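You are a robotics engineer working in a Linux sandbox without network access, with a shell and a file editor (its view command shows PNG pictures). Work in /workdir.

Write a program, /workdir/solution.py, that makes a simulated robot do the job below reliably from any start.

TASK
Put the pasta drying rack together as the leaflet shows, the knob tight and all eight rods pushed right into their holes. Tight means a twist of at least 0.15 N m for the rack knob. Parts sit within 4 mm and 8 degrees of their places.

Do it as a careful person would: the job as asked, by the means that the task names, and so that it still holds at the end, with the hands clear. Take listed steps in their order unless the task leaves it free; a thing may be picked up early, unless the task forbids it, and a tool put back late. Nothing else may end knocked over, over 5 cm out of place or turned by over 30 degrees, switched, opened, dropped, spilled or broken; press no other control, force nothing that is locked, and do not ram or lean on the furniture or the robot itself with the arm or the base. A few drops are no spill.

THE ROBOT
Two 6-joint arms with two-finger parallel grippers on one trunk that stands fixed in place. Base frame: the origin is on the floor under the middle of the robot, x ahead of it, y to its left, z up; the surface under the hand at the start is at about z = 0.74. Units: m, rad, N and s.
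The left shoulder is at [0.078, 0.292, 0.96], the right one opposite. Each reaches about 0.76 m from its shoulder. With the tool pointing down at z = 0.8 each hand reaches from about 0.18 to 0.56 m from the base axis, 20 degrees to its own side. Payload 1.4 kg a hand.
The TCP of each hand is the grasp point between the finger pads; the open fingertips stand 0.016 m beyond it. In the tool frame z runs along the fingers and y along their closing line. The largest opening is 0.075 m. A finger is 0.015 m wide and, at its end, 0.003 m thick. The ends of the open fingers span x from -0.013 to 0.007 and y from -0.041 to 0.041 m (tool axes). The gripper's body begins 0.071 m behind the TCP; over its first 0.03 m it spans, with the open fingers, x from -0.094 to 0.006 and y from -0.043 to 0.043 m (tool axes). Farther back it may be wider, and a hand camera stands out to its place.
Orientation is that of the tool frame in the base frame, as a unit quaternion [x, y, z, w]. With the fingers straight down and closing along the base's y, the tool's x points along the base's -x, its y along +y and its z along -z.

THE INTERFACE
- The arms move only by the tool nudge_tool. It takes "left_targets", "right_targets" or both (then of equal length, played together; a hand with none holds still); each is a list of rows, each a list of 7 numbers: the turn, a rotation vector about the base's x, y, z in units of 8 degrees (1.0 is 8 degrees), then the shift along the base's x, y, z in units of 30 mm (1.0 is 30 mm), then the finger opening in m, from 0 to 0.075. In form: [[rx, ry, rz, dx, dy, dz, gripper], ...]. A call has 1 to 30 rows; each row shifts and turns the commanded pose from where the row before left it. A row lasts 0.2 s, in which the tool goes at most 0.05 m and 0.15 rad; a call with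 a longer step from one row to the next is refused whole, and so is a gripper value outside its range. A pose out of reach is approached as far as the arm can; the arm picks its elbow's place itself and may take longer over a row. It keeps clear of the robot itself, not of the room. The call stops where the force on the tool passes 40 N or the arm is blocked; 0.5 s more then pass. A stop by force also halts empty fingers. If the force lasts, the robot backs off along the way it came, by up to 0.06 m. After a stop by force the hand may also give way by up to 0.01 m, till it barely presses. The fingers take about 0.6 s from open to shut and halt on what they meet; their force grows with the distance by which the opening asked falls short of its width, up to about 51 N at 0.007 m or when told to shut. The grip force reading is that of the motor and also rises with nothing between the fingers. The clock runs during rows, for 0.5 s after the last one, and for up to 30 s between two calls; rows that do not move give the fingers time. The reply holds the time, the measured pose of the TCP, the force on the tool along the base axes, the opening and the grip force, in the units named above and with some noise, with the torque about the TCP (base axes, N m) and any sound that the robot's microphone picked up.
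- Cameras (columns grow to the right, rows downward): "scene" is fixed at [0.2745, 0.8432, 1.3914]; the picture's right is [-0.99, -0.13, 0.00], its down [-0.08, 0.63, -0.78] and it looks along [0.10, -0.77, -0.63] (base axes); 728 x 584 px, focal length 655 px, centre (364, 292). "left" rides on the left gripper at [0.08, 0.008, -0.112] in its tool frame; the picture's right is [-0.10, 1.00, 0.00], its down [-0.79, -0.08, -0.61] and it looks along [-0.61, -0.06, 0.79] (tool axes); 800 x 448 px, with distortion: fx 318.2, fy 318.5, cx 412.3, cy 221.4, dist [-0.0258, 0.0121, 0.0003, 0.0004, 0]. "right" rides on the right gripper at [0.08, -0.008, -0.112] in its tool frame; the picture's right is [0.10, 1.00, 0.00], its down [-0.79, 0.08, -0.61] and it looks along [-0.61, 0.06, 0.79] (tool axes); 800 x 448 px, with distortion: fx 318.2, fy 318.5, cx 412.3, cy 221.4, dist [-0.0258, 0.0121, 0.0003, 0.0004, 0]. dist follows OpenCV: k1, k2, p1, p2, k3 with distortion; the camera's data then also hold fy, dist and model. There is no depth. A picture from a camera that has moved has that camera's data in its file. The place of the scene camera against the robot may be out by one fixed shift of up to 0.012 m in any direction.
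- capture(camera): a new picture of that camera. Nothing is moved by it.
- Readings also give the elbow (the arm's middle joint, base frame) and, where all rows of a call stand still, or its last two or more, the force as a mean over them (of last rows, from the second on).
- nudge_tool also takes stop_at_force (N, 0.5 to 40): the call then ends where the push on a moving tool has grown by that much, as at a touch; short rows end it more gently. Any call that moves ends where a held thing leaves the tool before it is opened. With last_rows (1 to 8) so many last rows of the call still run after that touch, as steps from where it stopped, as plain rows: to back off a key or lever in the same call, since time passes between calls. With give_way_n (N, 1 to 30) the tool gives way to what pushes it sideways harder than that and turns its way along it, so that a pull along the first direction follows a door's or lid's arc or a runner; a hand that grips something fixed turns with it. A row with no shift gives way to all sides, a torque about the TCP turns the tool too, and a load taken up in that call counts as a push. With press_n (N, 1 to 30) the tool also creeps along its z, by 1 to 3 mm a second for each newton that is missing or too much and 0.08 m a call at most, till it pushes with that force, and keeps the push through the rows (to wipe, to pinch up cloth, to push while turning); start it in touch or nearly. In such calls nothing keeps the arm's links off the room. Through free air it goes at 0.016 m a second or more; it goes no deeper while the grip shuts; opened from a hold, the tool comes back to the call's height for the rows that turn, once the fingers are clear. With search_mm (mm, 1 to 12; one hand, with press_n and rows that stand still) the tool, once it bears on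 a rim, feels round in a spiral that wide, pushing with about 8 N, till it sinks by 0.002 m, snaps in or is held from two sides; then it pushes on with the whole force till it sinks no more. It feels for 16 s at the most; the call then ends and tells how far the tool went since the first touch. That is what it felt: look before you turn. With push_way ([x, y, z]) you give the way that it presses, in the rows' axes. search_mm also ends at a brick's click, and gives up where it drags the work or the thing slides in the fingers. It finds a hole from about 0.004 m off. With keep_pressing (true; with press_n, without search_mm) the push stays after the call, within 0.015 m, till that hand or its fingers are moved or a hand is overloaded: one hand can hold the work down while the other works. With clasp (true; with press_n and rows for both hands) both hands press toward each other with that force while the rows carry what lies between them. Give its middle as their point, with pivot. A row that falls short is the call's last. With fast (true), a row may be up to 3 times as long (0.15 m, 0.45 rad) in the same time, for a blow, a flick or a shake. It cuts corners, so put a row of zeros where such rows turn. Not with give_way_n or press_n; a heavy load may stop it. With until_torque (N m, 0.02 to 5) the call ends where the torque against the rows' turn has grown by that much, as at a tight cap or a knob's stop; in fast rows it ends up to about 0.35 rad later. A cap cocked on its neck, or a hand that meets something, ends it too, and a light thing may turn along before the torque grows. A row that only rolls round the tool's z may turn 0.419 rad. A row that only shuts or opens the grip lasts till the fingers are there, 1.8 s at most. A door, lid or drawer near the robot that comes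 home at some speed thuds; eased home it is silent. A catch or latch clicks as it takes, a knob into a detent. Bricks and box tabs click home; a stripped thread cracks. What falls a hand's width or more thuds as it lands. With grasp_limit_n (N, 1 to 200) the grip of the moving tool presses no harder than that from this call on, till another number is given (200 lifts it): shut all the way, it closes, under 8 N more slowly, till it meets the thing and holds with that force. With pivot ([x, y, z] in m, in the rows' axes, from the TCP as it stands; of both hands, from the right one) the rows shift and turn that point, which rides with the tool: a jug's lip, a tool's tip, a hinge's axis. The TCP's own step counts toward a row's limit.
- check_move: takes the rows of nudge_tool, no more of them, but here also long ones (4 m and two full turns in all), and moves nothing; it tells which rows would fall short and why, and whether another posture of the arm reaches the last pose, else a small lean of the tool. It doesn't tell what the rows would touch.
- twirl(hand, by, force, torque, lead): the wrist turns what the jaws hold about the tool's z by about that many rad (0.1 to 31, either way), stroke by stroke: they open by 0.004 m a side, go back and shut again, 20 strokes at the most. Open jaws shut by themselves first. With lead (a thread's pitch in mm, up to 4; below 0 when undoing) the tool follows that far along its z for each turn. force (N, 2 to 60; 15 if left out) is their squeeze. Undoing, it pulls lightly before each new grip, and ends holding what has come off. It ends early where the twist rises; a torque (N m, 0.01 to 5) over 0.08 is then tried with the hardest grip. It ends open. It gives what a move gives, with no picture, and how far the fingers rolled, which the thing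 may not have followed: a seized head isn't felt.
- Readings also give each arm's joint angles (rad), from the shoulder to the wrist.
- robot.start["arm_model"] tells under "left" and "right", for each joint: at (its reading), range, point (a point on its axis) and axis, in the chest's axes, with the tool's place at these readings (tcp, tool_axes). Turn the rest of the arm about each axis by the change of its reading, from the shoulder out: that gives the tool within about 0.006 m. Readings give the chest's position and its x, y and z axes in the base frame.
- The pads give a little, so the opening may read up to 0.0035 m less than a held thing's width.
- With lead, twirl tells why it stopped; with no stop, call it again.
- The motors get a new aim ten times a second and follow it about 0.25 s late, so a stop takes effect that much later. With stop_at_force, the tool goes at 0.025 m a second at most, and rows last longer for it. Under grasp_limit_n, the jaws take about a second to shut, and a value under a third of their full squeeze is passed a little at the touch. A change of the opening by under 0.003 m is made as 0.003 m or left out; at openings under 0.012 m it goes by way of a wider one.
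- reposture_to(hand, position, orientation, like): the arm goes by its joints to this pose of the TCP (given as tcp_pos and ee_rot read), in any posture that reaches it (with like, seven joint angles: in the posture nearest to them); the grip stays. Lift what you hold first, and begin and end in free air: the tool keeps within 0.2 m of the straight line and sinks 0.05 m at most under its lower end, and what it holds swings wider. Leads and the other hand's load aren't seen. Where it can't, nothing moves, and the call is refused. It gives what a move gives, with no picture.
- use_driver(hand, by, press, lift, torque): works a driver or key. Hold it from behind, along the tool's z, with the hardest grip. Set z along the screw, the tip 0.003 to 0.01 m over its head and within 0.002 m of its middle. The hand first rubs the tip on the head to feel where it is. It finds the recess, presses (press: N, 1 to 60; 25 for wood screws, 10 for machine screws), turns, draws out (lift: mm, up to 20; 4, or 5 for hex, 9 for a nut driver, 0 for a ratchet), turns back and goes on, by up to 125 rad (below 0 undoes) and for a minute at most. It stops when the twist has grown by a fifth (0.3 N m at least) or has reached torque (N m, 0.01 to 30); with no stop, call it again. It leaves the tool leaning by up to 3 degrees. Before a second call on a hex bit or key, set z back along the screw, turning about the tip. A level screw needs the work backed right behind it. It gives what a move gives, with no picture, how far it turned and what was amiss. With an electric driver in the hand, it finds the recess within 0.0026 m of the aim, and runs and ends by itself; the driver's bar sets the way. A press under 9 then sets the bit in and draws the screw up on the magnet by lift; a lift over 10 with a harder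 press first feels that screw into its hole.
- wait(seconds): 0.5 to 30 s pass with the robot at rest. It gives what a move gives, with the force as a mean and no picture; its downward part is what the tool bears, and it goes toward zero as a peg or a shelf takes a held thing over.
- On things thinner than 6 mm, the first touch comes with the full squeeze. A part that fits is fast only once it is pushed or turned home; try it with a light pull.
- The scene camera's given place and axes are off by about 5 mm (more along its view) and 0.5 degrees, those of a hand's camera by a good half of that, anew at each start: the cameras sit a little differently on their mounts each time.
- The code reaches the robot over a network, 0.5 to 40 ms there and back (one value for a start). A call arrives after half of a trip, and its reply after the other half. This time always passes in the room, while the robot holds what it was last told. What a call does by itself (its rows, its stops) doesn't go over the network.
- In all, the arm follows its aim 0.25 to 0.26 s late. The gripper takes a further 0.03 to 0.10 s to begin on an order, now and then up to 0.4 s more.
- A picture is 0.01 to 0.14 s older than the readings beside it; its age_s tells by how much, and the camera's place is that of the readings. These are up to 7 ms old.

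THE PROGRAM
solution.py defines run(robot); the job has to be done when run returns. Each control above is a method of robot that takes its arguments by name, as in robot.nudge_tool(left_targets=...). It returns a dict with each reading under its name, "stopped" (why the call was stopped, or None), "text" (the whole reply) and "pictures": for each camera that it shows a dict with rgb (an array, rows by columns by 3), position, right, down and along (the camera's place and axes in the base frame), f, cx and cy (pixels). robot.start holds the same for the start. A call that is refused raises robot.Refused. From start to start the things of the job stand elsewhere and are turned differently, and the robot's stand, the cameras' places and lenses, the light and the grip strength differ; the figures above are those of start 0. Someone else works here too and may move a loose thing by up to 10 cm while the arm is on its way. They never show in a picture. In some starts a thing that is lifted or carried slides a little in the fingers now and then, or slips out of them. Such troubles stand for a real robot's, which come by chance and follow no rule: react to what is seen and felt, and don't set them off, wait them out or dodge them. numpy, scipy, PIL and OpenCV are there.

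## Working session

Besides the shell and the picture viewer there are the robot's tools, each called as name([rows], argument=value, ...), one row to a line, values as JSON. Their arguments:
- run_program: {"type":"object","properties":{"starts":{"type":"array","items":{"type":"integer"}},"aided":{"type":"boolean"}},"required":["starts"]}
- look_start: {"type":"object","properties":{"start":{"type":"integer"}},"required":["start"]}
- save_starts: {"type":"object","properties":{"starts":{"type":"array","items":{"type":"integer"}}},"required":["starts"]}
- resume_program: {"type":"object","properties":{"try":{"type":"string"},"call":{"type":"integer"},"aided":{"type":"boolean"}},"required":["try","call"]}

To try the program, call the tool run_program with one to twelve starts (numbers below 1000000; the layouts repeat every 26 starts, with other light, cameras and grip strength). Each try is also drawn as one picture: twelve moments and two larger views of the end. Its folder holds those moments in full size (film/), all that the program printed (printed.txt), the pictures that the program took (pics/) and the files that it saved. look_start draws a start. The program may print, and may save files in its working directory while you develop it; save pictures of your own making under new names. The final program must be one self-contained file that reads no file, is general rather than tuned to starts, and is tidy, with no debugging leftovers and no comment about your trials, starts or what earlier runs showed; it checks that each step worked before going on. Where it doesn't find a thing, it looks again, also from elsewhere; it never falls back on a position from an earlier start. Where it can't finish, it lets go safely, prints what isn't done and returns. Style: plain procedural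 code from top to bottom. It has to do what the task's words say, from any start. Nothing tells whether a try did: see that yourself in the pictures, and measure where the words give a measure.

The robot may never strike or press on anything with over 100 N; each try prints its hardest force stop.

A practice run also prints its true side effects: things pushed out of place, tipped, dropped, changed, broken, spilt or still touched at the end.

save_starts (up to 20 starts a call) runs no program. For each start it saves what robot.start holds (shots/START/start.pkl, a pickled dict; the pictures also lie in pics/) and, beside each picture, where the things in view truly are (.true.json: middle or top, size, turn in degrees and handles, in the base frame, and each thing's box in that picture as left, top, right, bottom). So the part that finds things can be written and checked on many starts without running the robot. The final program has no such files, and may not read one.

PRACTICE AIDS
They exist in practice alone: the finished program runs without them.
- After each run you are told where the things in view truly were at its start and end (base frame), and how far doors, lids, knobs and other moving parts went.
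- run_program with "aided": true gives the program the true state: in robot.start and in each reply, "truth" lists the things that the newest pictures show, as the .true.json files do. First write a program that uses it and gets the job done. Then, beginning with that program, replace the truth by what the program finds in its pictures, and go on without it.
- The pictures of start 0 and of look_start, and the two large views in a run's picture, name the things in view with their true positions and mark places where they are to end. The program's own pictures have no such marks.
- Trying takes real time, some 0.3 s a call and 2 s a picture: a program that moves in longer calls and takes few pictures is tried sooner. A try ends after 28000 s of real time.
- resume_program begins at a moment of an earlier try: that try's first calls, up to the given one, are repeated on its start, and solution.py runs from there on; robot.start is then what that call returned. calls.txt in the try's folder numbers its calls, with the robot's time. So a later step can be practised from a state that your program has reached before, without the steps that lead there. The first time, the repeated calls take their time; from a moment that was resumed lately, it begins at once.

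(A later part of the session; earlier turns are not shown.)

```bash
cd /workdir; cat src/task.py
```

```text
# ---------------------------------------------------------------- the foot, the post and what goes on it

RIMS = {UPPER: [0.0105], POST: [0.0245, 0.009], RED: [0.079, 0.055], SPACER: [0.0552, 0.031], GREEN: [0.0215], KNOB: [0.0092]}
OVER_RIM = 0.0065
UNDERSIDE = {UPPER: 0.014, POST: POST_END, RED: 0.012, SPACER: 0.017, GREEN: 0.012, KNOB: 0.016}
KNOB_STARTED = 0.0085


def blockers():
    """The loose parts that lie where the foot has to go."""
    lower_bar = part_boxes(LOWER, WORLD["site"])
    return [name for name in loose() if name != LOWER and clearance(name, where(name), lower_bar if name == UPPER else foot_boxes()) < 0.012]


def choose_site():
    """Picks the rack's place: within easy reach of both arms, with room to turn, and with few parts to clear away."""
    options, lower_bar = [], where(LOWER)[:3, 3]
    for x, y, yaw in product(np.arange(0.36, 0.56, 0.01), np.arange(-0.12, 0.121, 0.01), (np.pi / 4, -np.pi / 4)):
        WORLD["site"] = pose([x, y, TABLE + 0.014], rz(yaw))
        room = min(box_distance(WORLD["site"][:3, 3], fixture_boxes(), 0.2) - 0.02, x - WORLD["table"][0] + 0.005) - FOOT_RADIUS
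        cost = ((x - 0.41) / 0.05) ** 2 + (y / 0.045) ** 2 + 250 * max(-room, 0) + np.linalg.norm(lower_bar - WORLD["site"][:3, 3])
        options.append((cost + 0.7 * len(blockers()), WORLD["site"]))
    WORLD["site"] = min(options, key=lambda option: option[0])[1]


def out_of_reach_later():
    """The parts that can be got at now, but not once the rack stands."""
    names = [name for name in STACK[1:] if name in loose() and not can_take(name, job_of(name)["boxes"])]
    return [name for name in names if can_take(name, obstacles([name])) or name != POST and np.isfinite(plan_drawing(name)[0])]


def shake_rack(shift, tilt):
    """Adds doubt about the rack after a touch: its foot may have slid, and its post may lean in its loose seat."""
    loosen(LOWER, [shift, shift, 0, 0, 0, 8 * shift])
    if POST in WORLD["rack"]:
        loosen(POST, [0.0002, 0.0002, 0, tilt, tilt, 0.004], pose(apply(where(POST), [0, 0, -0.12])))


def relocate_rack(pic, poses):
    """Tries other poses for the foot, with all that stands on it, and takes the one with which the picture agrees best, if it agrees well."""
    parts, saved, fits = WORLD["rack"] + list(WORLD["holes"].values()), snapshot(), []
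    for T in poses:
        THINGS[LOWER]["T"] = T
        scores = list(fit_picture(pic, parts)[0].values()) or [0.0]
        fits.append((np.sum(scores) - 0.5 * len(scores), np.mean(scores), where(LOWER)))
        restore(saved)
    _, score, T = max(fits, key=lambda fit: fit[0])
    if score > 0.72:
        THINGS[LOWER]["T"] = T
        measure(pic, parts)
        if UPPER in WORLD["rack"]:
            WORLD["site"] = T
    return score > 0.72


def off_seat(name):
    """How a part lies against its seat: sideways, in height and in angle."""
    step = step_between(nearest_turn(name, seat(name)), where(name))
    return np.hypot(step[0], step[1]), step[2], np.linalg.norm(step[3:])


def seated(name):
    aside, height, angle = off_seat(name)
    return aside < 0.003 and abs(height) < (KNOB_STARTED if name == KNOB else 0.0025) and angle < (0.25 if name == KNOB else 0.11)


def join_rack(name):
    """From now on a part counts as being in its seat, with the little play that it has there."""
    if name != LOWER:
        under, T = SEAT[name][0], nearest_turn(name, seat(name))
        lift = np.clip(off_seat(name)[1], 0, KNOB_STARTED) if name == KNOB else 0
        put(name, inv(where(under)) @ shifted(T, lift * UP), [0.0002, 0.0002, 0.001 if name == KNOB else 0.0002, 0.002, 0.002, 0.025], under)
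    WORLD["rack"].append(name)


def off_site(limit):
    aside, _, angle = off_seat(LOWER)
    return aside > limit or angle > 20 * limit


def lay_lower_bar():
    set_down(LOWER, WORLD["site"])
    if off_site(0.015):
        raise Setback("the %s has not come to lie at its site" % LOWER)
    join_rack(LOWER)


def underside(name):
    """The middle of a held part's lower face, in the tool frame."""
    return apply(THINGS[name]["T"], -UNDERSIDE[name] * np.sign(where(name)[2, 2]) * UP)


def over_seat(name, height):
    """The tool's pose at which a held part is at a height over its seat."""
    return tool_for(name, shifted(nearest_turn(name, seat(name)), height * UP))


def fine_aim(name, height):
    return over_seat(name, height), underside(name), allowing(0.0005, 0.0022, 0.014)


def gets_past(name, rim):
    """Lowers a held part past a rim, and tells whether it got there.

    On the foot, a part that has caught is pressed down lightly with a push that leans to each corner in turn, so that its bevel slides in."""
    hand, on_foot = carrier(name), name in (UPPER, POST)
    step = fine_step(hand, *fine_aim(name, rim - (0.002 if on_foot else 0.005)))[1]
    follow({hand: timed(hand, true_joints(hand) + [0 * step, step], 0.12)}, False)
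    for corner in ((0, 0, 0), (1, 1, 0), (-1, -1, 0), (1, -1, 0), (-1, 1, 0), (0, 0, 0)) if on_foot else ():
        if off_seat(name)[1] > rim - 0.0005:
            way = seat(name)[:3, :3] @ corner
            force = 0.8 * way - 2.5 * UP
            push = np.append(force, np.cross(tool_pose(hand)[:3, :3] @ underside(name), force))
            follow({hand: reached(hand, [shifted(over_seat(name, rim), 0.001 * way)] * 3)}, False, {hand: push})
    return off_seat(name)[1] < rim


def fit_on(name):
    """Lowers a held part onto the rack, guided by both hands' cameras, and lets it go in its seat.

    Its rims are the heights over the seat below which it is past an edge that it can catch on."""
    hand, under, guides = carrier(name), SEAT[name][0], WORLD["rack"][2:] or list(WORLD["rack"])

    def take_view(anew):
        point = seat(name)[:3, 3] + (RIMS[name][0] + OVER_RIM - UNDERSIDE[name]) * UP
        watch(OTHER[hand], [name, GREEN if name == KNOB else under], point, reached(hand, [over_seat(name, 0.0)]), anew)

    def look_twice():
        if max(check_hold(name, guides, [picture(OTHER[hand]), picture(hand)])) < AGREES:
            raise Setback("the %s is not where it was" % under)

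    def line_up(height, views):
        go_straight(hand, over_seat(name, height), 0.2, not ARMS[hand]["push"].any())
        for view in range(views):
            if view:
                take_view(True)
            for _ in range(3):
                look_twice()
                if fine_step(hand, *fine_aim(name, height))[0] < 1.4:
                    break
                settle({hand: fine_aim(name, height)}, 3)

    stand_back(OTHER[hand])
    shake_rack(0.002, 0.003)
    carry(name, job_of(name), guides)
    take_view(False)
    look_twice()
    for rim in RIMS[name]:
        if rim == RIMS[name][0]:
            line_up(rim + OVER_RIM, 1 + (name == POST))
        elif off_seat(name)[1] > rim + OVER_RIM + 0.002:
            go_straight(hand, over_seat(name, rim + OVER_RIM), 0.12, False)
        for attempt in range(6):
            if attempt:
                shake_rack(0.002, 0.004)
                line_up(max(rim + OVER_RIM, off_seat(name)[1] + 0.003), 1 + (name == POST or attempt % 2 == 0))
            if off_seat(name)[1] < rim or gets_past(name, rim):
                break
        else:
            raise Setback("the %s does not go on" % name)
    for height in np.linspace(off_seat(name)[1], 0.001, 1 + int(np.ceil(off_seat(name)[1] / 0.014)))[1:] if name != KNOB else ():
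        go_straight(hand, over_seat(name, height), 0.12, False)
        if off_seat(name)[1] > height + 0.004:
            break
    let_go(name)
    shake_rack(0.002, 0.004)
    T = nearest_turn(name, seat(name))
    put(name, inv(where(under)) @ shifted(T, 0.007 * (name == KNOB) * UP), [0.001, 0.001, 0.004, 0.02, 0.02, 0.03], under)
    seen = max(look(camera, [name, *guides])[0] for camera in (OTHER[hand], hand))
    if seen < AGREES or not seated(name):
        forget(name)
        raise Setback("the %s does not sit in its place" % name)
    join_rack(name)


# ---------------------------------------------------------------- the knob

KNOB_OPENING, TWIST, MOST_TWIST = 0.046, 0.5, 0.75


def knob_arc(hand):
    """The cost, the lean and the headings of the widest clockwise stroke that a hand can make on the knob."""
    centre, options = where(KNOB)[:3, 3], []
    for half, lean in product((52, 44, 36, 28), (48, 56, 40)):
        headings = bearing(hand, centre) + np.radians(np.linspace(half, -half, 15))
        cost = hold_costs(hand, KNOB_OPENING, knob_poses(np.radians(lean), headings), 0 * UP, obstacles([KNOB])).max()
        cost += (52 - half) / 6 + abs(lean - 48) / 16 + WORLD["chance"].uniform(0, 0.7 * WORLD["failures"])
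        options.append((cost, np.radians(lean), headings))
    return min(options, key=lambda option: option[0])


def knob_poses(lean, headings):
    return pose(where(KNOB)[:3, 3] + 0.002 * UP, tool_axes(headings, lean))


def turning_hand():
    """The hand that can turn the knob best, with the lean and the headings of its stroke."""
    arcs = {hand: knob_arc(hand) for hand in SIDE}
    hand = min(SIDE, key=lambda hand: arcs[hand][0])
    if np.isinf(arcs[hand][0]):
        raise Setback("no hand can turn the %s" % KNOB)
    return hand, *arcs[hand][1:]


def hold_foot(hand, coming):
    """Takes the foot by the end of a bar, clear of the other arm's coming joint angles."""
    options = []
    for name, S, lean in product((LOWER, UPPER), symmetries(LOWER), (28, 35, 45, 52)):
        G = S @ pose([-0.08, 0, 0.004], tool_axes(0, np.radians(lean)))
        cost = hold_costs(hand, 0.06, (where(name) @ G)[None], 0 * UP, obstacles([name]))[0]
        if np.isfinite(cost):
            apart = arm_gaps(hand, *arm_balls(hand, reached(hand, [where(name) @ G]), 0.06), coming)[0]
            options.append((cost + 100 * max(0.06 - apart, 0) + abs(lean - 45) / 20, name, G))
    if not options:
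        raise Setback("the %s hand cannot hold the foot" % hand)
    take_hold(hand, *min(options, key=lambda option: option[0])[1:])


def check_knob(hand):
    """How high the knob stands over its seat."""
    shake_rack(0.003, 0.004)
    loosen(KNOB, [0.0002, 0.0002, 0.002, 0.003, 0.003, 0])
    if look(hand, [KNOB, GREEN, POST, SPACER])[0] < ABSENT:
        raise Setback("the %s is not on the post" % KNOB)
    return off_seat(KNOB)[1]


def tighten():
    """Screws the knob down stroke by stroke, while the other hand holds the foot, until two strokes in a row meet the twist."""
    hand, lean, headings = turning_hand()
    stand_back(hand)
    hold_foot(OTHER[hand], reached(hand, knob_poses(lean, headings)))
    shake_rack(0.002, 0.003)
    reach_for(hand, KNOB, inv(where(KNOB)) @ knob_poses(lean, headings[0]), KNOB_OPENING)
    stops = 0
    for stroke in range(40):
        grip(hand, 0.0)
        if abs(ARMS[hand]["width"] - WIDTH[KNOB] + 0.001) > 0.004:
            raise Setback("the fingers have missed the %s" % KNOB)
        stopped = follow({hand: rows_through(hand, knob_poses(lean, headings[1:]), 0.5 if stops else 0.9)}, False, until_torque=TWIST)["stopped"]
        stops = stops + 1 if stopped else 0
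        ARMS[hand]["opening"] = KNOB_OPENING
        T = tool_pose(hand)
        back = headings[wrap(headings - np.arctan2(T[1, 2], T[0, 2])) > -0.02][::-1]
        follow({hand: rows_through(hand, knob_poses(lean, back if len(back) else headings[:1]), 1.0)}, fingers_first=True)
        height = check_knob(hand) if stopped or stroke % 5 == 4 else None
        if stopped and ("torque" not in stopped or height > 0.002):
            raise Setback("the hand was stopped before the %s was down" % KNOB)
        if stops == 2:
            break
    else:
        raise Setback("the %s has not come tight" % KNOB)
    WORLD["tight"] = True
    grip(OTHER[hand], 0.06)
    back_off(SIDE)
    shake_rack(0.003, 0.003)
    look(OTHER[hand], [LOWER, UPPER, POST])


def turn_rack(angle):
    """Turns the whole rack clockwise by its knob, which only makes that tighter."""
    hand, lean, headings = turning_hand()
    stand_back(OTHER[hand])
    sweep = min(angle + 0.03, headings[0] - headings[-1])
    headings = headings.mean() + np.linspace(sweep / 2, -sweep / 2, 15)
    take_hold(hand, KNOB, inv(where(KNOB)) @ knob_poses(lean, headings[0]))
    start, centre, before = where(LOWER), where(KNOB)[:3, 3], tool_pose(hand)
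    follow({hand: rows_through(hand, knob_poses(lean, headings[1:]), 0.5)}, False, until_torque=MOST_TWIST)
    turned = yaw_of(tool_pose(hand)[:3, :3] @ before[:3, :3].T) + 0.03
    THINGS[LOWER]["T"] = swung(start, centre, turned)
    shake_rack(0.005, 0.003)
    grip(hand, approach_opening(KNOB))
    back_off([hand])
    pic = picture(hand)
    if min(compare(pic, [GREEN, RED, KNOB, SPACER])[:2]) < AGREES:
        if not relocate_rack(pic, [swung(start, centre, part) for part in np.linspace(turned, 0, 2 + int(abs(turned) / 0.17))]):
            raise Setback("the rack has not turned as it should")


# ---------------------------------------------------------------- the rods

def opposite(hole):
    return hole[0], (hole[1] + 2) % 4


def turn_needed(hole):
    """The clockwise angle that would bring a hole, or the one opposite, to face left."""
    out = -hole_pose(hole, 0)[:3, 2]
    return (np.arctan2(out[1], out[0]) - np.pi / 2 + 0.22) % np.pi - 0.22


def open_holes():
    """The holes still to be filled or pushed home, of the red hub first."""
    holes = [[(hub, side) for side in range(4) if (hub, side) not in WORLD["home"]] for hub in (RED, GREEN)]
    return holes[0] or holes[1]


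def mouth_of(hole):
    """The middle of a hole's opening, with z pointing in."""
    return hole_pose(hole, 0) @ pose([0, 0, ROD_HALF])


def tip_in(rod, hole):
    """Where a rod's tip lies in a hole: across it, both ways, and in depth."""
    T, mouth = where(rod), mouth_of(hole)
    return apply(inv(mouth), T[:3, 3] + ROD_HALF * np.sign(T[:3, 2] @ mouth[:3, 2]) * T[:3, 2])


def choose_rod(hand):
    """The rod that a hand holds already or can best take to its hole; one that lies in the way of the foot goes first."""
    options = []
    for rod in sorted(set(RODS) - set(WORLD["holes"].values()) - set(WORLD["chosen"].values())):
        if carrier(rod):
            cost = -100 if carrier(rod) == hand else 100
        else:
            cost = min(plan_transfer(rod, rod_job(rod, hand))[0], 20) - 10 * SIDE[hand] * np.clip(where(rod)[1, 3] - where(RED)[1, 3], -0.1, 0.1)
            cost -= 30 * (clearance(rod, where(rod), foot_boxes(12)) < 0.005 and can_take(rod, obstacles([rod])))
        options.append((cost, rod))
    return min(options)[1]


def retake_rod(hand, hole):
    """Takes hold of a rod that sits in its hole."""
    rod = WORLD["holes"][hole]
    relabel(rod, where(rod) @ pose(R=rx(np.pi * (where(rod)[:3, 2] @ hole_pose(hole, 0)[:3, 2] < 0))))
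    job = rod_job(rod, hand)
    costs, poses = grasp_costs(hand, rod, where(rod) @ symmetries(rod)[:36], job["way"] / 2, job["boxes"])
    best = np.argmin(costs + grasps(rod)[1])
< truncated lines 331-398 >
...}, False)
        for force in (2, 4, 6, 8, 9, 2):
            push(force)
        if depth_of("left") + depth_of("right") > 2 * HOLE_DEPTH - 0.006:
            break
        shake_rack(0.005, 0.015)
        look_at_tips(SIDE)
        outside = [hand for hand in SIDE if depth_of(hand) < 0.008]
        follow({hand: [true_joints(hand)] * 2 for hand in SIDE}, False)
    else:
        raise Setback("a rod does not go into the %s" % pair["left"][0])
    for hand, rod in rods.items():
        if slipped_out(rod):
            raise Setback("a rod has slipped out of the fingers")
    for hand, rod in rods.items():
        ARMS[hand]["opening"] = approach_opening(rod)
        sit_in(rod, pair[hand], HOLE_DEPTH, 0.0007)
    WORLD["chosen"], WORLD["home"] = {}, WORLD["home"] | set(pair.values())
    play({hand: [ARMS[hand]["aim"]] for hand in SIDE})
    back_off(SIDE)
    shake_rack(0.004, 0.006)
    check_rods([rod for hand, rod in rods.items() if unseen(hand, [rod])])


def sit_in(rod, hole, depth, doubt):
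    """From now on a rod counts as sitting in a hole, where it may droop a little."""
    middle = mouth_of(hole) @ pose([0, 0, depth / 2])
    T = displaced(middle, np.append(np.zeros(3), 0.05 * np.cross(middle[:3, 2], UP))) @ pose([0, 0, depth / 2 - ROD_HALF])
    put(rod, inv(where(hole[0])) @ T, np.zeros(6), hole[0])
    loosen(rod, [0.0003, 0.0003, doubt, 0.02, 0.02, 0], middle)
    WORLD["holes"][hole] = rod


def unseen(camera, rods):
    """Measures rods in their holes, and returns those that the camera does not show there."""
    return [rod for rod, score in zip(rods, look(camera, [*rods, RED, GREEN, POST])) if score < AGREES]


def standing_out():
    """The holes whose rods have been pushed home but do not look it."""
    return {hole for hole in WORLD["home"] if tip_in(WORLD["holes"][hole], hole)[2] < HOLE_DEPTH - 0.0025}


def check_rods(lost):
    """Looks from more places at the rods that have not been seen in their holes or that stand out, and notes which still do."""
    for view, camera in enumerate(["scene", *SIDE, *SIDE]):
        rods = sorted({*lost, *(WORLD["holes"][hole] for hole in standing_out())})
        if not rods:
            break
        if camera in SIDE:
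            stand_back(OTHER[camera])
            watch(camera, rods, where(rods[view % len(rods)])[:3, 3], anew=view > 2)
        for hole, rod in WORLD["holes"].items():
            if rod in lost:
                sit_in(rod, hole, HOLE_DEPTH - 0.001, 0.001 * (2 + view))
        lost = [rod for rod in unseen(camera, rods) if rod in lost]
    for rod in lost:
        forget(rod)
    WORLD["home"] = WORLD["home"] - standing_out()
    if lost:
        raise Setback("a rod is not in its hole")


def work_on_rods():
    """Does one step towards filling the next two holes: turns the rack, fetches a rod, or pushes the pair home."""
    hole = min(open_holes(), key=turn_needed)
    held = [name for hand in SIDE for name in carried(hand)]
    if turn_needed(hole) > (0.45 if held else 0.2):
        WORLD["chosen"] = {}
        return move_aside(held[0]) if held else turn_rack(turn_needed(hole))
    hole = hole if hole_pose(hole, 0)[1, 2] < 0 else opposite(hole)
    WORLD["pair"] = {"left": hole, "right": opposite(hole)}
    for hand in SIDE:
        if WORLD["pair"][hand] in WORLD["holes"]:
            WORLD["chosen"].pop(hand, None)
        elif WORLD["chosen"].get(hand) not in loose() + held:
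            WORLD["chosen"][hand] = choose_rod(hand)
    for name in held:
        if name not in WORLD["chosen"].values() or not ready(name):
            return move_aside(name)
    waiting = [rod for rod in WORLD["chosen"].values() if rod not in held]
    return fetch(waiting[0]) if waiting else push_pair()


# ---------------------------------------------------------------- the last look, and setting the rods straight

FINGERTIPS = np.vstack([np.linspace((x, 0.002 * side, 0.016), (farther, 0.0075 * side, -0.02), 72)
                        for x, farther in ((-0.005, -0.032), (0.005, 0.007)) for side in (-1, 1)])
ROD_RADIUS, NEAR_END, CROOKED = 0.005, np.array([0, 0, 0.016 - ROD_HALF]), 0.0008


def look_down(hand, widest):
    """Takes a hand to where it sees the rods from above and from its own side of the rack, as far round as it can up to a heading."""
    point = where(SPACER)[:3, 3]
    poses = np.array([viewing_pose(hand, point, -SIDE[hand] * np.radians(heading), lean, distance, 22)
                      for heading, lean, distance in product(range(widest, 20, -15), (34, 42, 50), (0.24, 0.28))])
    Q, room = joints_for(hand, poses)
    usable = (room > 0.08) & (gaps(hand, Q, OPEN, obstacles(), NO_BALLS, [true_joints(OTHER[hand])]) > 0.025)
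    ARMS[hand]["opening"] = OPEN
    travel(hand, poses[usable][0]) if usable.any() else watch(hand, RODS, point)


def off_line(hole, point):
    """The level way by which a point of a rod, in its own frame, lies beside the line of its hole."""
    T = hole_pose(hole, HOLE_DEPTH)
    return T[:3, 1] * apply(inv(T) @ where(WORLD["holes"][hole]), point)[1]


def touching_poses(point, way, turns):
    """The tool's poses in which the shut fingertips reach down behind a level rod and just touch it, and how steeply they bear down on it."""
    points = FINGERTIPS @ turns.swapaxes(1, 2)
    heights = points[..., 2] - points[..., 2].min(1, keepdims=True) - 0.009
    bulges = np.sqrt(np.abs(ROD_RADIUS ** 2 - heights ** 2))
    first = np.arange(len(turns)), np.where(np.abs(heights) < ROD_RADIUS, points @ way + bulges, -1).argmax(1)
    return pose(point + np.outer(heights[first], UP) - np.outer(bulges[first], way) - points[first], turns), heights[first] / ROD_RADIUS


def plan_nudge(hole):
    """How a rod can be swung into line by a push near its outer end: the cost, the hand, the tool's last pose in the hub's frame, and the way back."""
    rod, off, plans = WORLD["holes"][hole], off_line(hole, NEAR_END), []
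    point, back = apply(where(rod), NEAR_END) - off, off + 0.007 * unit(off)
    boxes = [(T, half + 0.008) for T, half in obstacles([rod])]
    heading, lean = np.radians(list(product(range(-75, 76, 15), range(0, 61, 6)))).T
    for hand in SIDE:
        tools, slopes = touching_poses(point, -unit(off), tool_axes(bearing(hand, point) + heading, lean))
        costs = hold_costs(hand, 0.0, shifted(tools, back), -back, boxes) + np.where(slopes < 0.65, 8 * slopes ** 2, np.inf)
        costs += WORLD["chance"].uniform(0, 0.7 * WORLD["failures"], len(costs))
        plans.append((costs.min(), hand, inv(where(hole[0])) @ tools[costs.argmin()], back))
    return min(plans, key=lambda plan: plan[0])


def nudge_rod(hole, hand, G, back):
    """Swings a rod, which has play in its hole, into line with the shut fingertips."""
    rod = WORLD["holes"][hole]
    stand_back(OTHER[hand])
    grip(hand, 0.0)
    travel(hand, backed(shifted(where(hole[0]) @ G, back), 0.055))
    if max(look(hand, [rod, RED, GREEN, POST])) < AGREES:
        raise Setback("the rack is not where it was")
    T = where(hole[0]) @ G
    go_straight(hand, backed(shifted(T, back), 0.02))
    go_straight(hand, shifted(T, back), 0.25)
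    go_straight(hand, shifted(T, 0.001 * unit(back)), 0.1)
    settle({hand: (T, 0.008 * UP, allowing(0.003, 0.0008, 0.05, unit(back)))})
    sit_in(rod, hole, HOLE_DEPTH, 0.001)
    go_straight(hand, shifted(T, back), 0.2)
    back_off([hand])


def inspect():
    """Looks the finished rack over from both sides, and sets straight the rods that point to one side."""
    doubtful = set(RODS)
    for hole, rod in WORLD["holes"].items():
        sit_in(rod, hole, HOLE_DEPTH, 0.002)
        loosen(rod, [0, 0, 0, 0.028, 0, 0], mouth_of(hole))
    for widest, hand in product((90, 68), SIDE):
        if widest == 90 or doubtful:
            stand_back(OTHER[hand])
            look_down(hand, widest)
            doubtful &= set(unseen(hand, RODS))
    check_rods(sorted(doubtful))
    if not open_holes():
        WORLD["rounds"] += 1
        limit = CROOKED + 0.00015 * WORLD["rounds"]
        plans = {hole: plan_nudge(hole) for hole in sorted(WORLD["holes"]) if np.linalg.norm(off_line(hole, np.zeros(3))) > limit}
        WORLD["inspected"] = not plans
        for hole in sorted(plans, key=lambda hole: plans[hole][1], reverse=True):
            if np.isfinite(plans[hole][0]):
                nudge_rod(hole, *plans[hole][1:])


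# ---------------------------------------------------------------- the whole job

MOST_IDLE_STEPS, MOST_ROUNDS = 30, 6


def search_on_rack(pic):
    """Looks whether the part that is due, or a rod, has come to rest on the rack itself."""
    due = [name for name in STACK if name not in WORLD["rack"]]
    if due and due[0] in missing() and due[0] != LOWER:
        name = due[0]
        tries = [try_place(pic, name, shifted(seat(name), height * UP), [0.002, 0.002, 0.004, 0.05, 0.05, 0.1])
                 for height in np.arange(0, RIMS[name][0] + OVER_RIM, 0.007)]
        score, T = max(tries, key=lambda found: found[0])
        if score > 0.72:
            put(name, T, [0.002, 0.002, 0.003, 0.03, 0.03, 0.05])
            measure(pic, [name] + WORLD["rack"])
    for hole in product((RED, GREEN), range(4)) if WORLD["pair"] else ():
        rods = [name for name in missing() if name in RODS]
        if rods and hole not in WORLD["holes"]:
            tries = [try_place(pic, rods[0], hole_pose(hole, depth), [0.003, 0.004, 0.004, 0.06, 0.06, 0.06]) for depth in (0.01, 0.018)]
            if max(score for score, _ in tries) > 0.75:
                sit_in(rods[0], hole, 0.012, 0.004)
                measure(pic, [rods[0], hole[0]])


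def search_rack(pic):
    """Looks for the rack near the place where a picture does not show it."""
    T = where(LOWER)
    places = [place for place in likely_places(pic, LOWER, lying(LOWER)[0], 4) if np.linalg.norm(place[:2] - T[:2, 3]) < 0.13]
    turns = np.arange(4 if WORLD["holes"] else 2 if UPPER in WORLD["rack"] else 1) * np.pi / 2
    shake_rack(0.006, 0.003)
    relocate_rack(pic, [T] + [pose([x, y, T[2, 3]], rz(yaw + extra)) for x, y, yaw in places for extra in turns])


def take_stock(pic):
    """Measures everything in a picture, and looks for the parts that are missing or that it does not show where they were."""
    scores = measure(pic, [name for name in known() if not carrier(name)])
    if np.mean([scores[name] for name in WORLD["rack"] if name in scores] or [1]) < 0.45:
        search_rack(pic)
    nudged = [name for name in loose() if scores.get(name, 1) < AGREES]
    for name in nudged:
        loosen(name, [0.004, 0.004, 0, 0, 0, 0.04])
    again = measure(pic, nudged, 0.75)
    doubtful = {name: THINGS.pop(name) for name in nudged if scores[name] < 0.45 and again.get(name, 1) < 0.75}
    if WORLD["rack"]:
        search_on_rack(pic)
    search_missing(pic, True)
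    THINGS.update({name: thing for name, thing in doubtful.items() if name not in THINGS and not overlaps(name, thing["T"])})


def find_missing():
    """Looks for lost parts from ever other places."""
    for index, hand in product(range(len(OVERVIEWS)), SIDE):
        T = overview_pose(hand, index)
        if missing() and gaps(hand, reached(hand, T), OPEN, obstacles(carried(hand)), load_balls(hand)) > 0.02:
            stand_back(OTHER[hand])
            travel(hand, T)
            take_stock(picture(hand))
            if missing():
                take_stock(picture("scene"))
    if missing():
        raise Setback("not found: %s" % ", ".join(missing()))


def get_clear():
    """After a setback, frees each hand from what it touches; a part that it still holds stays in it."""
    for hand in SIDE:
        for name in carried(hand):
            if slipped_out(name):
                forget(name)
        near = gaps(hand, true_joints(hand), ARMS[hand]["width"], obstacles(carried(hand)), load_balls(hand)) < 0.012
        if near and carried(hand):
            ease_off(hand, way_out(carried(hand)[0]))
        elif near:
            grip(hand, ARMS[hand]["opening"] or min(OPEN, ARMS[hand]["width"] + 0.02))
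            ease_off(hand, -0.05 * tool_pose(hand)[:3, 2])
    if WORLD["rack"]:
        shake_rack(0.008, 0.004)
    for hand in SIDE:
        take_stock(picture(hand))


def next_step():
    """Does the next thing that the job needs."""
    take_stock(picture("scene"))
    find_missing()
    if WORLD["rack"] == [LOWER] and off_site(0.02) and clearance(UPPER, where(UPPER), part_boxes(LOWER, where(LOWER))) > 0:
        WORLD["rack"] = []
    due = [name for name in STACK if name not in WORLD["rack"]]
    held = [name for hand in SIDE for name in carried(hand)]
    if due:
        name = due[0]
        first = [] if held else (blockers() if name in (LOWER, UPPER) else []) or out_of_reach_later()
        if held and held[0] != name:
            move_aside(held[0])
        elif name != LOWER and not held and seated(name):
            join_rack(name)
        elif first:
            move_aside(first[0]) if can_take(first[0], obstacles(first[:1])) else make_way(first[0])
        elif ready(name):
            lay_lower_bar() if name == LOWER else fit_on(name)
        else:
            fetch(name)
    elif not WORLD["tight"]:
        tighten()
    elif open_holes():
        work_on_rods()
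    else:
        inspect()


def give_up():
    """Puts down what the hands hold and says what is not done."""
    for hand in SIDE:
        try:
            get_clear()
            for name in carried(hand):
                move_aside(name)
        except (Setback, WORLD["robot"].Refused) as trouble:
            print("While putting things down:", trouble)
    left = ["the %s is not in place" % name for name in STACK if name not in WORLD["rack"]]
    left += ["the knob is not tight"] * (not WORLD["tight"]) + ["%d rods are not home" % (8 - len(WORLD["home"]))] * (len(WORLD["home"]) < 8)
    print("Not done:", "; ".join(left) or "the rods have not all been seen to sit straight")


def run(robot):
    begin(robot)
    work(robot)


def work(robot):
    most_done, idle, shaken = 0, 0, False
    while not WORLD["inspected"] and idle < MOST_IDLE_STEPS and WORLD["rounds"] < MOST_ROUNDS:
        try:
            if WORLD["site"] is None:
                survey()
                choose_site()
            if shaken:
                get_clear()
            next_step()
            shaken = False
        except (Setback, robot.Refused) as trouble:
            print("Setback:", trouble)
            shaken, WORLD["failures"] = True, WORLD["failures"] + 1
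        done, idle = len(WORLD["rack"]) + len(WORLD["home"]) + WORLD["tight"], idle + 1
        if done > most_done:
            most_done, idle, WORLD["failures"] = done, 0, 0
    if WORLD["inspected"]:
        print("The rack is together, its knob tight and its eight rods home.")
    else:
        give_up()
    for hand in SIDE:
        try:
            stand_back(hand)
        except (Setback, robot.Refused) as trouble:
            print("While standing back:", trouble)
```

```bash
cd /workdir; cat src/finding.py src/looking.py
```

```text
# ---------------------------------------------------------------- finding things on the table

CELL = 0.002
FIELD_X, FIELD_Y = np.arange(0.16, 0.92, CELL), np.arange(-0.68, 0.68, CELL)
ROD_ON_REST, ROD_ROW = 0.019, (-0.0635, -0.0212, 0.0212, 0.0635)


def lying(name):
    """The ways in which a part lies about, the usual one first: height of its middle, its turn, half length and width, and yaw symmetry."""
    if name in (LOWER, UPPER):
        return [(0.014, np.eye(3), 0.118, 0.02, np.pi), (0.02, rx(np.pi / 2), 0.11, 0.014, 2 * np.pi)]
    if name == POST:
        return [(0.013, ry(np.pi / 2), 0.128, 0.012, 2 * np.pi)]
    if name in (RED, GREEN):
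        return [(0.012, np.eye(3), HUB_HALF, HUB_HALF, np.pi / 2), (HUB_HALF, rx(np.pi / 2), HUB_HALF, 0.014, np.pi)]
    if name == SPACER:
        return [(0.017, np.eye(3), 0.015, 0.015, np.pi / 2), (0.014, ry(np.pi / 2), 0.017, 0.014, np.pi)]
    if name == KNOB:
        return [(0.016, np.eye(3), 0.015, 0.015, 0.0), (0.0155, ry(np.pi / 2 - 0.09), 0.016, 0.015, 2 * np.pi)]
    return [(height, ry(np.pi / 2), ROD_HALF, 0.005, np.pi) for height in (ROD_ON_REST, 0.005)]


def top_view(pic, colour, height):
    """A colour map laid on a level plane; rows run along the base's x, columns along its y."""
    x, y = np.meshgrid(FIELD_X, FIELD_Y, indexing="ij")
    P = apply(inv(camera_state(pic)[0]), np.dstack([x, y, np.full_like(x, TABLE + height)]))
    uv = project(pic, P)
    return lookup(pic["maps"][colour], uv) * in_frame(pic, P, uv, 1).astype(np.float32)


def likely_places(pic, name, way, count, row=(0.0,)):
    """The places (x, y, yaw) where a patch of the part's colour and size lies, or a row of such patches side by side."""
    height, _, length, width, period = way
    image = top_view(pic, SHAPES[name]["colour"], height)
    if name in (SPACER, KNOB):
        surround = 0.7 * image + 0.5 * (1 - top_view(pic, "table", height))
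    else:
        surround = image
    cells = int((np.hypot(length, max(row)) + 0.035) / CELL)
    x, y = CELL * np.mgrid[-cells:cells + 1, -cells:cells + 1]
    yaws = np.arange(0, min(period, np.pi) - 0.01, min(0.26, 0.8 * width / length + 0.02)) if period else [0.0]
    scores = []
    for yaw in yaws:
        across = np.min([np.abs(y * np.cos(yaw) - x * np.sin(yaw) - offset) for offset in row], 0)
        beyond = np.maximum(np.abs(x * np.cos(yaw) + y * np.sin(yaw)) - length, across - width)
        inner, outer = (beyond < 0).astype(np.float32), ((beyond > 0.6 * width) & (beyond < 0.6 * width + 0.012)).astype(np.float32)
        scores.append(cv2.filter2D(image, -1, inner / inner.sum()) - cv2.filter2D(surround, -1, outer / outer.sum()))
    best, turn_index = np.max(scores, 0), np.argmax(scores, 0)
    x, y = np.meshgrid(FIELD_X, FIELD_Y, indexing="ij")
    places = []
    while len(places) < count and best.max() > 0.2:
        i, j = np.unravel_index(best.argmax(), best.shape)
        yaw, dx, dy = yaws[turn_index[i, j]], x - FIELD_X[i], y - FIELD_Y[j]
        places.append((FIELD_X[i], FIELD_Y[j], yaw))
        best[(np.abs(dx * np.cos(yaw) + dy * np.sin(yaw)) < length + 0.02) & (np.abs(dy * np.cos(yaw) - dx * np.sin(yaw)) < width + 0.012)] = 0
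    return places


def overlaps(name, T):
    """The known parts in whose room a part at T would lie."""
    balls = SHAPES[name]["balls"]
    centres = apply(T, balls[:, :3])
    return [other for other in THINGS if other in SHAPES and other != name
            and (box_distance(centres, part_boxes(other, where(other))) < 0.3 * balls[:, 3]).mean() > 0.15]


def try_place(pic, name, T, doubt, frame=None):
    """Fits one part from a guess, the camera taken as it is believed; returns the agreement and the fitted pose."""
    P, before = WORLD["P"], THINGS.get(name)
    WORLD["P"] = np.zeros((SIZE, SIZE))
    put(name, T, np.zeros(6))
    loosen(name, doubt, frame)
    score = fit_picture(pic, [name])[0].get(name, 0.0)
    T = where(name)
    S = view_of(pic, [name]).get(name)
    whole = outline(SHAPES[name], apply(inv(T), camera_state(pic)[0][:3, 3]))[0]
    WORLD["P"] = P
    del THINGS[name]
    if before:
        THINGS[name] = before
    return (score * min(1.0, len(S["X"]) / len(whole) / 0.55) if S else 0.0), T


def misleading(pic, name, T):
    """Whether a place shows a part's colour anyway: the floor beyond the table's edge, or a known part high up in front of it."""
    C = camera_state(pic)[0]
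    raised = [SHAPES[other]["solids"] @ inv(where(other)) @ C for other in known() if other != name and where(other)[2, 3] > TABLE + 0.05]
    covered = raised and behind_solids(apply(inv(C) @ T, SHAPES[name]["balls"][:, :3]), np.vstack(raised), 0.007).mean() > 0.5
    return T[0, 3] < WORLD["table"][0] - 0.01 or covered


def suits_rests(name, T):
    """The rests are brown wood too: the knob is not looked for on one, nor a rod along a ridge. A rod lies high only on a rest."""
    on_rests = [inv(rest) @ T for rest in WORLD["rests"]]
    on_rests = [L for L in on_rests if (np.abs(L[:2, 3]) < np.add([0.06, 0.09], 0.01 * (name == KNOB))).all()]
    if name in RODS and len(WORLD["rests"]) == 2:
        along_ridge = any(abs(L[0, 2]) < 0.5 and abs(L[0, 3]) > 0.03 for L in on_rests)
        return bool(on_rests) == (T[2, 3] > TABLE + 0.012) and not along_ridge
    return name != KNOB or not on_rests


def try_lying(pic, name, way, x, y, yaw):
    """Fits a part that lies in the given way near a place; returns the agreement and the pose."""
    T = pose([x, y, TABLE + way[0]], rz(yaw) @ way[1])
    if overlaps(name, T) or misleading(pic, name, T) or not suits_rests(name, T):
        return 0.0, T
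    score, T = try_place(pic, name, T, [0.006, 0.006, 0.001, 0.005, 0.005, 0.04 + 0.002 / way[2]])
    return score, pose([T[0, 3], T[1, 3], TABLE + way[0]], rz(yaw_of(T[:3, :3] @ way[1].T)) @ way[1])


def enter(name, T):
    put(name, T, [0.012, 0.012, 0.0005 if name in RODS else 1e-4, 0.001, 0.001, 0.06])


def search(pic, names, fallen, need=0.72):
    """Looks in one picture for parts whose places are not known, fallen over if need be, and enters those that it finds."""
    tries = []
    for name in names:
        for way in lying(name)[:1 + fallen]:
            for x, y, yaw in likely_places(pic, name, way, 10 if name in RODS else 4):
                for extra in np.arange(0, way[4] + 1e-6 - 0.5, 0.52 if name in (SPACER, KNOB) else np.pi) if way[4] else (0,):
                    tries.append((*try_lying(pic, name, way, x, y, yaw + extra), name))
    for score, T, name in sorted(tries, key=lambda t: -t[0]):
        if score >= need and name not in THINGS and not overlaps(name, T):
            enter(name, T)
            if name in RODS and T[2, 3] > TABLE + 0.012:
                loosen(name, [0, 0, 0.003, 0.05, 0.05, 0])


def search_rests(pic):
    """Looks for rests with their four rods, and enters those that it finds."""
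    way = lying(RODS[0])[0]
    found = []
    for x, y, yaw in likely_places(pic, RODS[0], way, 4, ROD_ROW):
        rest = pose([x, y, TABLE + 0.008], rz(yaw))
        if all(np.linalg.norm(T[:2, 3] - [x, y]) > 0.12 for T in WORLD["rests"]):
            fits = [try_lying(pic, RODS[0], way, *apply(rest, [0, offset, 0])[:2], yaw) for offset in ROD_ROW]
            good = [(T, offset) for (score, T), offset in zip(fits, ROD_ROW) if score > 0.7]
            if len(good) == 4:
                R = rz(yaw + np.mean([wrap(np.arctan2(T[1, 2], T[0, 2]) - yaw, np.pi) for T, _ in good]))
                middle = np.mean([T[:3, 3] - offset * R[:, 1] for T, offset in good], 0)
                found.append((sum(score for score, _ in fits), pose([*middle[:2], TABLE], R)))
    for _, rest in sorted(found, key=lambda f: -f[0]):
        if len(WORLD["rests"]) < 2 and all(np.linalg.norm(T[:2, 3] - rest[:2, 3]) > 0.12 for T in WORLD["rests"]):
            for rod, offset in zip(RODS[4 * len(WORLD["rests"]):], ROD_ROW):
                enter(rod, rest @ pose([0, offset, way[0]], way[1]))
            WORLD["rests"].append(rest)


def yaw_of(R):
    return np.arctan2(R[1, 0] - R[0, 1], R[0, 0] + R[1, 1])


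def find_leaflet(pic):
    """The leaflet's card as a box: the leaning rectangle that best covers a patch of paper colour."""
    C = inv(camera_state(pic)[0])
    inner = [(0, y, z) for y in np.linspace(-0.205, 0.205, 9) for z in np.linspace(0.012, 0.29, 6)]
    outer = [(0, y, -0.015) for y in np.linspace(-0.2, 0.2, 15)] + [(0, y, z) for y in (-0.235, 0.235) for z in np.linspace(0.01, 0.15, 4)]
    places = np.array([(x, y, TABLE) for x in np.arange(0.5, 1.0, 0.01) for y in np.arange(-0.35, 0.35, 0.01)])
    best = (0.45, None)
    for yaw in np.radians(np.arange(-36, 37, 3)):
        R = rz(yaw) @ ry(np.pi / 6)
        P = apply(C, places[:, None] + np.array(inner + outer) @ R.T)
        uv = project(pic, P)
        seen = in_frame(pic, P, uv, 1)
        paper, table = lookup(pic["maps"]["white"], uv), lookup(pic["maps"]["table"], uv)
        score = np.where(seen, paper - table, 0.3)[:, :len(inner)].mean(1) * np.where(seen, table, 0.3)[:, len(inner):].mean(1)
        if score.max() > best[0]:
            best = (score.max(), pose(places[score.argmax()] + R @ [0.05, 0, 0.15], R))
    return best


def find_table_edge(pic):
    """How sharply the table's colour sets in at its near edge, and the x of that edge."""
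    x, y = np.meshgrid(np.arange(0.15, 0.5, 0.003), np.arange(-0.45, 0.45, 0.01), indexing="ij")
    P = apply(inv(camera_state(pic)[0]), np.dstack([x, y, np.full_like(x, TABLE)]))
    share = lookup(pic["maps"]["table"], project(pic, P)).mean(1)
    rise = share[4:] - share[:-4]
    return rise.max(), x[rise.argmax() + 2, 0]


def part_boxes(name, T, grow=0.0):
    return [(T @ pose(box[:3]), box[3:] + grow) for box in SHAPES[name]["boxes"]]


def box_distance(points, boxes, reach=0.11):
    """The signed distance from each point to the nearest of the boxes, up to a reach."""
    flat = np.reshape(points, (-1, 3))
    nearest, heights = np.full(len(flat), reach), flat[:, 2].copy()
    for T, half in boxes:
        span = np.abs(T[:3, :3]) @ half + reach
        near = np.flatnonzero(np.abs(heights - T[2, 3]) < span[2])
        near = near[np.abs(flat[near, 1] - T[1, 3]) < span[1]]
        if len(near):
            x, y, z = np.abs(T[:3, :3].T @ (flat[near] - T[:3, 3]).T) - half[:, None]
            outside = np.sqrt(np.maximum(x, 0) ** 2 + np.maximum(y, 0) ** 2 + np.maximum(z, 0) ** 2)
            nearest[near] = np.minimum(nearest[near], outside + np.minimum(np.maximum(x, np.maximum(y, z)), 0))
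    return nearest.reshape(np.shape(points)[:-1])


# ---------------------------------------------------------------- looking

OVERVIEWS = [(0.30, 0.23, 1.0, -8, 4), (0.40, 0.24, 0.98, -45, 12), (0.36, 0.30, 0.96, 22, 6), (0.44, 0.14, 0.99, -25, 22),
             (0.29, 0.15, 0.95, -55, -4), (0.33, 0.40, 0.96, -15, -2)]
AGREES, ABSENT = 0.62, 0.35


def picture(camera):
    return develop(WORLD["robot"].capture(camera=camera)["pictures"][camera], camera)


def overview_pose(hand, index):
    x, y, z, heading, lean = OVERVIEWS[index]
    return pose([x, y * SIDE[hand], z], tool_axes(np.radians(heading) * SIDE[hand], np.radians(lean)))


def search_missing(pic, fallen=False):
    """Enters the parts that are not known and that this picture shows."""
    before = known()
    if len(WORLD["rests"]) < 2:
        search_rests(pic)
    search(pic, [name for name in missing() if name not in RODS], fallen)
    for rod in [name for name in missing() if name in RODS and len(WORLD["rests"]) == 2]:
        search(pic, [rod], fallen, 0.8)
    if len(known()) > len(before):
        measure(pic, [name for name in known() if name not in before])


def tell_bars_apart(pic, evidence):
    """From straight above the two bars look alike; slanting views show which has its notch upward.

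    Adds this picture's to the evidence that they are named rightly, and swaps them where it falls below zero."""
    if LOWER in THINGS and UPPER in THINGS:
        places, poses = {name: THINGS.pop(name) for name in (LOWER, UPPER)}, {}
        for name, other in ((LOWER, UPPER), (UPPER, LOWER)):
            scores = [try_place(pic, bar, places[name]["T"], [0.002, 0.002, 0.001, 0.005, 0.005, 0.01])[0] for bar in (name, other)]
            evidence += (scores[0] - scores[1]) * (max(scores) > 0.7)
            poses[other] = places[name]["T"]
        THINGS.update(places)
        if evidence < 0:
            for name, T in poses.items():
                enter(name, T)
    return abs(evidence)


def survey():
    """Finds the table, the leaflet and all parts afresh, and learns how the arms and cameras truly stand.

    A part counts as sure once a second picture shows it too; until then, a picture that does not show it has it looked for again."""
    for name in known():
        forget(name)
    WORLD["rests"], pic = [], picture("scene")
    leaflets, edges, evidence, sure = [find_leaflet(pic)], [find_table_edge(pic)], 0.0, set(RODS)
    WORLD["leaflet"] = leaflets[0][1]
    search_missing(pic)
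    for index in range(len(OVERVIEWS)):
        for hand in SIDE:
            if index > 2:
                travel(OTHER[hand], overview_pose(OTHER[hand], 0))
            travel(hand, overview_pose(hand, index))
            pic = picture(hand)
            aim_camera(pic, known())
            scores = measure(pic, known())
            agreeing = {name for name in scores if scores[name] > 0.75}
            if len(agreeing) >= 2:
                sure |= agreeing
                for name in [name for name in scores if name not in sure and scores[name] < AGREES]:
                    forget(name)
                search_missing(pic)
                evidence = tell_bars_apart(pic, evidence)
        pic = picture("scene")
        measure(pic, known())
        search_missing(pic)
        if index < 2:
            leaflets.append(find_leaflet(pic))
            edges.append(find_table_edge(pic))
            WORLD["leaflet"] = max(leaflets, key=lambda found: found[0])[1]
        if index >= 1 and not missing() and sure == set(SHAPES):
            break
    if missing():
        raise Setback("not found: %s" % ", ".join(missing()))
    for rest, rods in zip(WORLD["rests"], (RODS[:4], RODS[4:])):
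        rest[:2, 3] = np.mean([where(rod)[:2, 3] for rod in rods], 0)
    places = np.array([where(name)[:3, 3] for name in known()])
    WORLD["table"] = min(max(edges)[1], places[:, 0].min()), places[:, 1].min() - 0.06, places[:, 1].max() + 0.06


def look_nearby(pic, name):
    """Looks whether a part that a picture does not show at its place has been moved to another."""
    thing = THINGS.pop(name)
    search(pic, [name], False, 0.8)
    if name in THINGS and np.linalg.norm((where(name) - thing["T"])[:3, 3]) < 0.13:
        measure(pic, [name])
    else:
        THINGS[name] = thing


def compare(pic, names, others=3):
    """Measures the named things in a picture, with a few near them that steady the camera's pose; returns how well they agree."""
    eye = camera_state(pic)[0][:3, 3]
    rest = sorted(view_of(pic, [name for name in known() if name not in names]), key=lambda name: np.linalg.norm(where(name)[:3, 3] - eye))
    scores = measure(pic, list(names) + rest[:others], AGREES)
    for name in rest[:others]:
        if scores.get(name, 1) < ABSENT and name in loose() and name not in RODS and max(scores.values()) > 0.75:
            look_nearby(pic, name)
    return [scores.get(name, 0.0) for name in names]


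def look(camera, names):
    return compare(picture(camera), names)


def viewing_pose(hand, point, heading, lean, distance, angle):
    """The tool's pose from which its camera sees a point at a distance, so many degrees off the fingers' direction."""
    R = tool_axes(heading, np.radians(lean))
    sight = np.array([-np.sin(np.radians(angle)), 0, np.cos(np.radians(angle))])
    return pose(point - R @ (ARMS[hand]["mount"][:3, 3] + distance * sight), R)


def seen_from(hand, q, names, point):
    """How much of the named things' edges near a point the hand's camera would see from these joint angles."""
    now, ARMS[hand]["q"] = ARMS[hand]["q"], readings_for(hand, q)
    views = view_of(dict(WORLD["robot"].start["pictures"][hand], camera=hand), names)
    ARMS[hand]["q"] = now
    return [views[name]["weight"] @ np.exp(-np.linalg.norm(apply(where(name), views[name]["X"]) - point, axis=1) / 0.08)
            if name in views else 0.0 for name in names]


def watch(hand, names, point, coming=(), anew=False):
    """Takes a hand to where its camera has a good view of the named things near a point, across the other camera's view or, anew, its own.

    The other arm may yet go to the joint angles in coming."""
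    tilts = (25, 40, 55) if point[2] < TABLE + 0.1 else (55, 70)
    views = list(product((0, 25, -25, 50, -50, 75, -75), tilts, (0.2, 0.24, 0.3, 0.38)))
    poses = np.array([viewing_pose(hand, point, bearing(hand, point) + np.radians(swing), lean, distance, 17) for swing, lean, distance in views])
    Q, room = joints_for(hand, poses)
    gap = gaps(hand, Q, OPEN, obstacles(carried(hand)), load_balls(hand), [true_joints(OTHER[hand]), *coming])
    other_sight = unit(camera_state({"camera": hand if anew else OTHER[hand]})[0][:3, 3] - point)
    options = []
    for i in np.flatnonzero((room > 0.08) & (gap > 0.02)):
        repeat = abs(unit(apply(poses[i], ARMS[hand]["mount"][:3, 3]) - point) @ other_sight)
        options.append((4 * views[i][2] + (5 if anew else 1.5) * repeat + 0.25 * np.abs(Q[i] - ARMS[hand]["q"]).max(), i))
    if not options:
        raise Setback("the %s hand finds no place to look from" % hand)
    best = min((cost - np.log(np.add(seen_from(hand, Q[i], names, point), 1)).sum(), i) for cost, i in sorted(options)[:25])[1]
    ARMS[hand]["opening"] = ARMS[hand]["opening"] if carried(hand) else OPEN
    travel(hand, poses[best])
```

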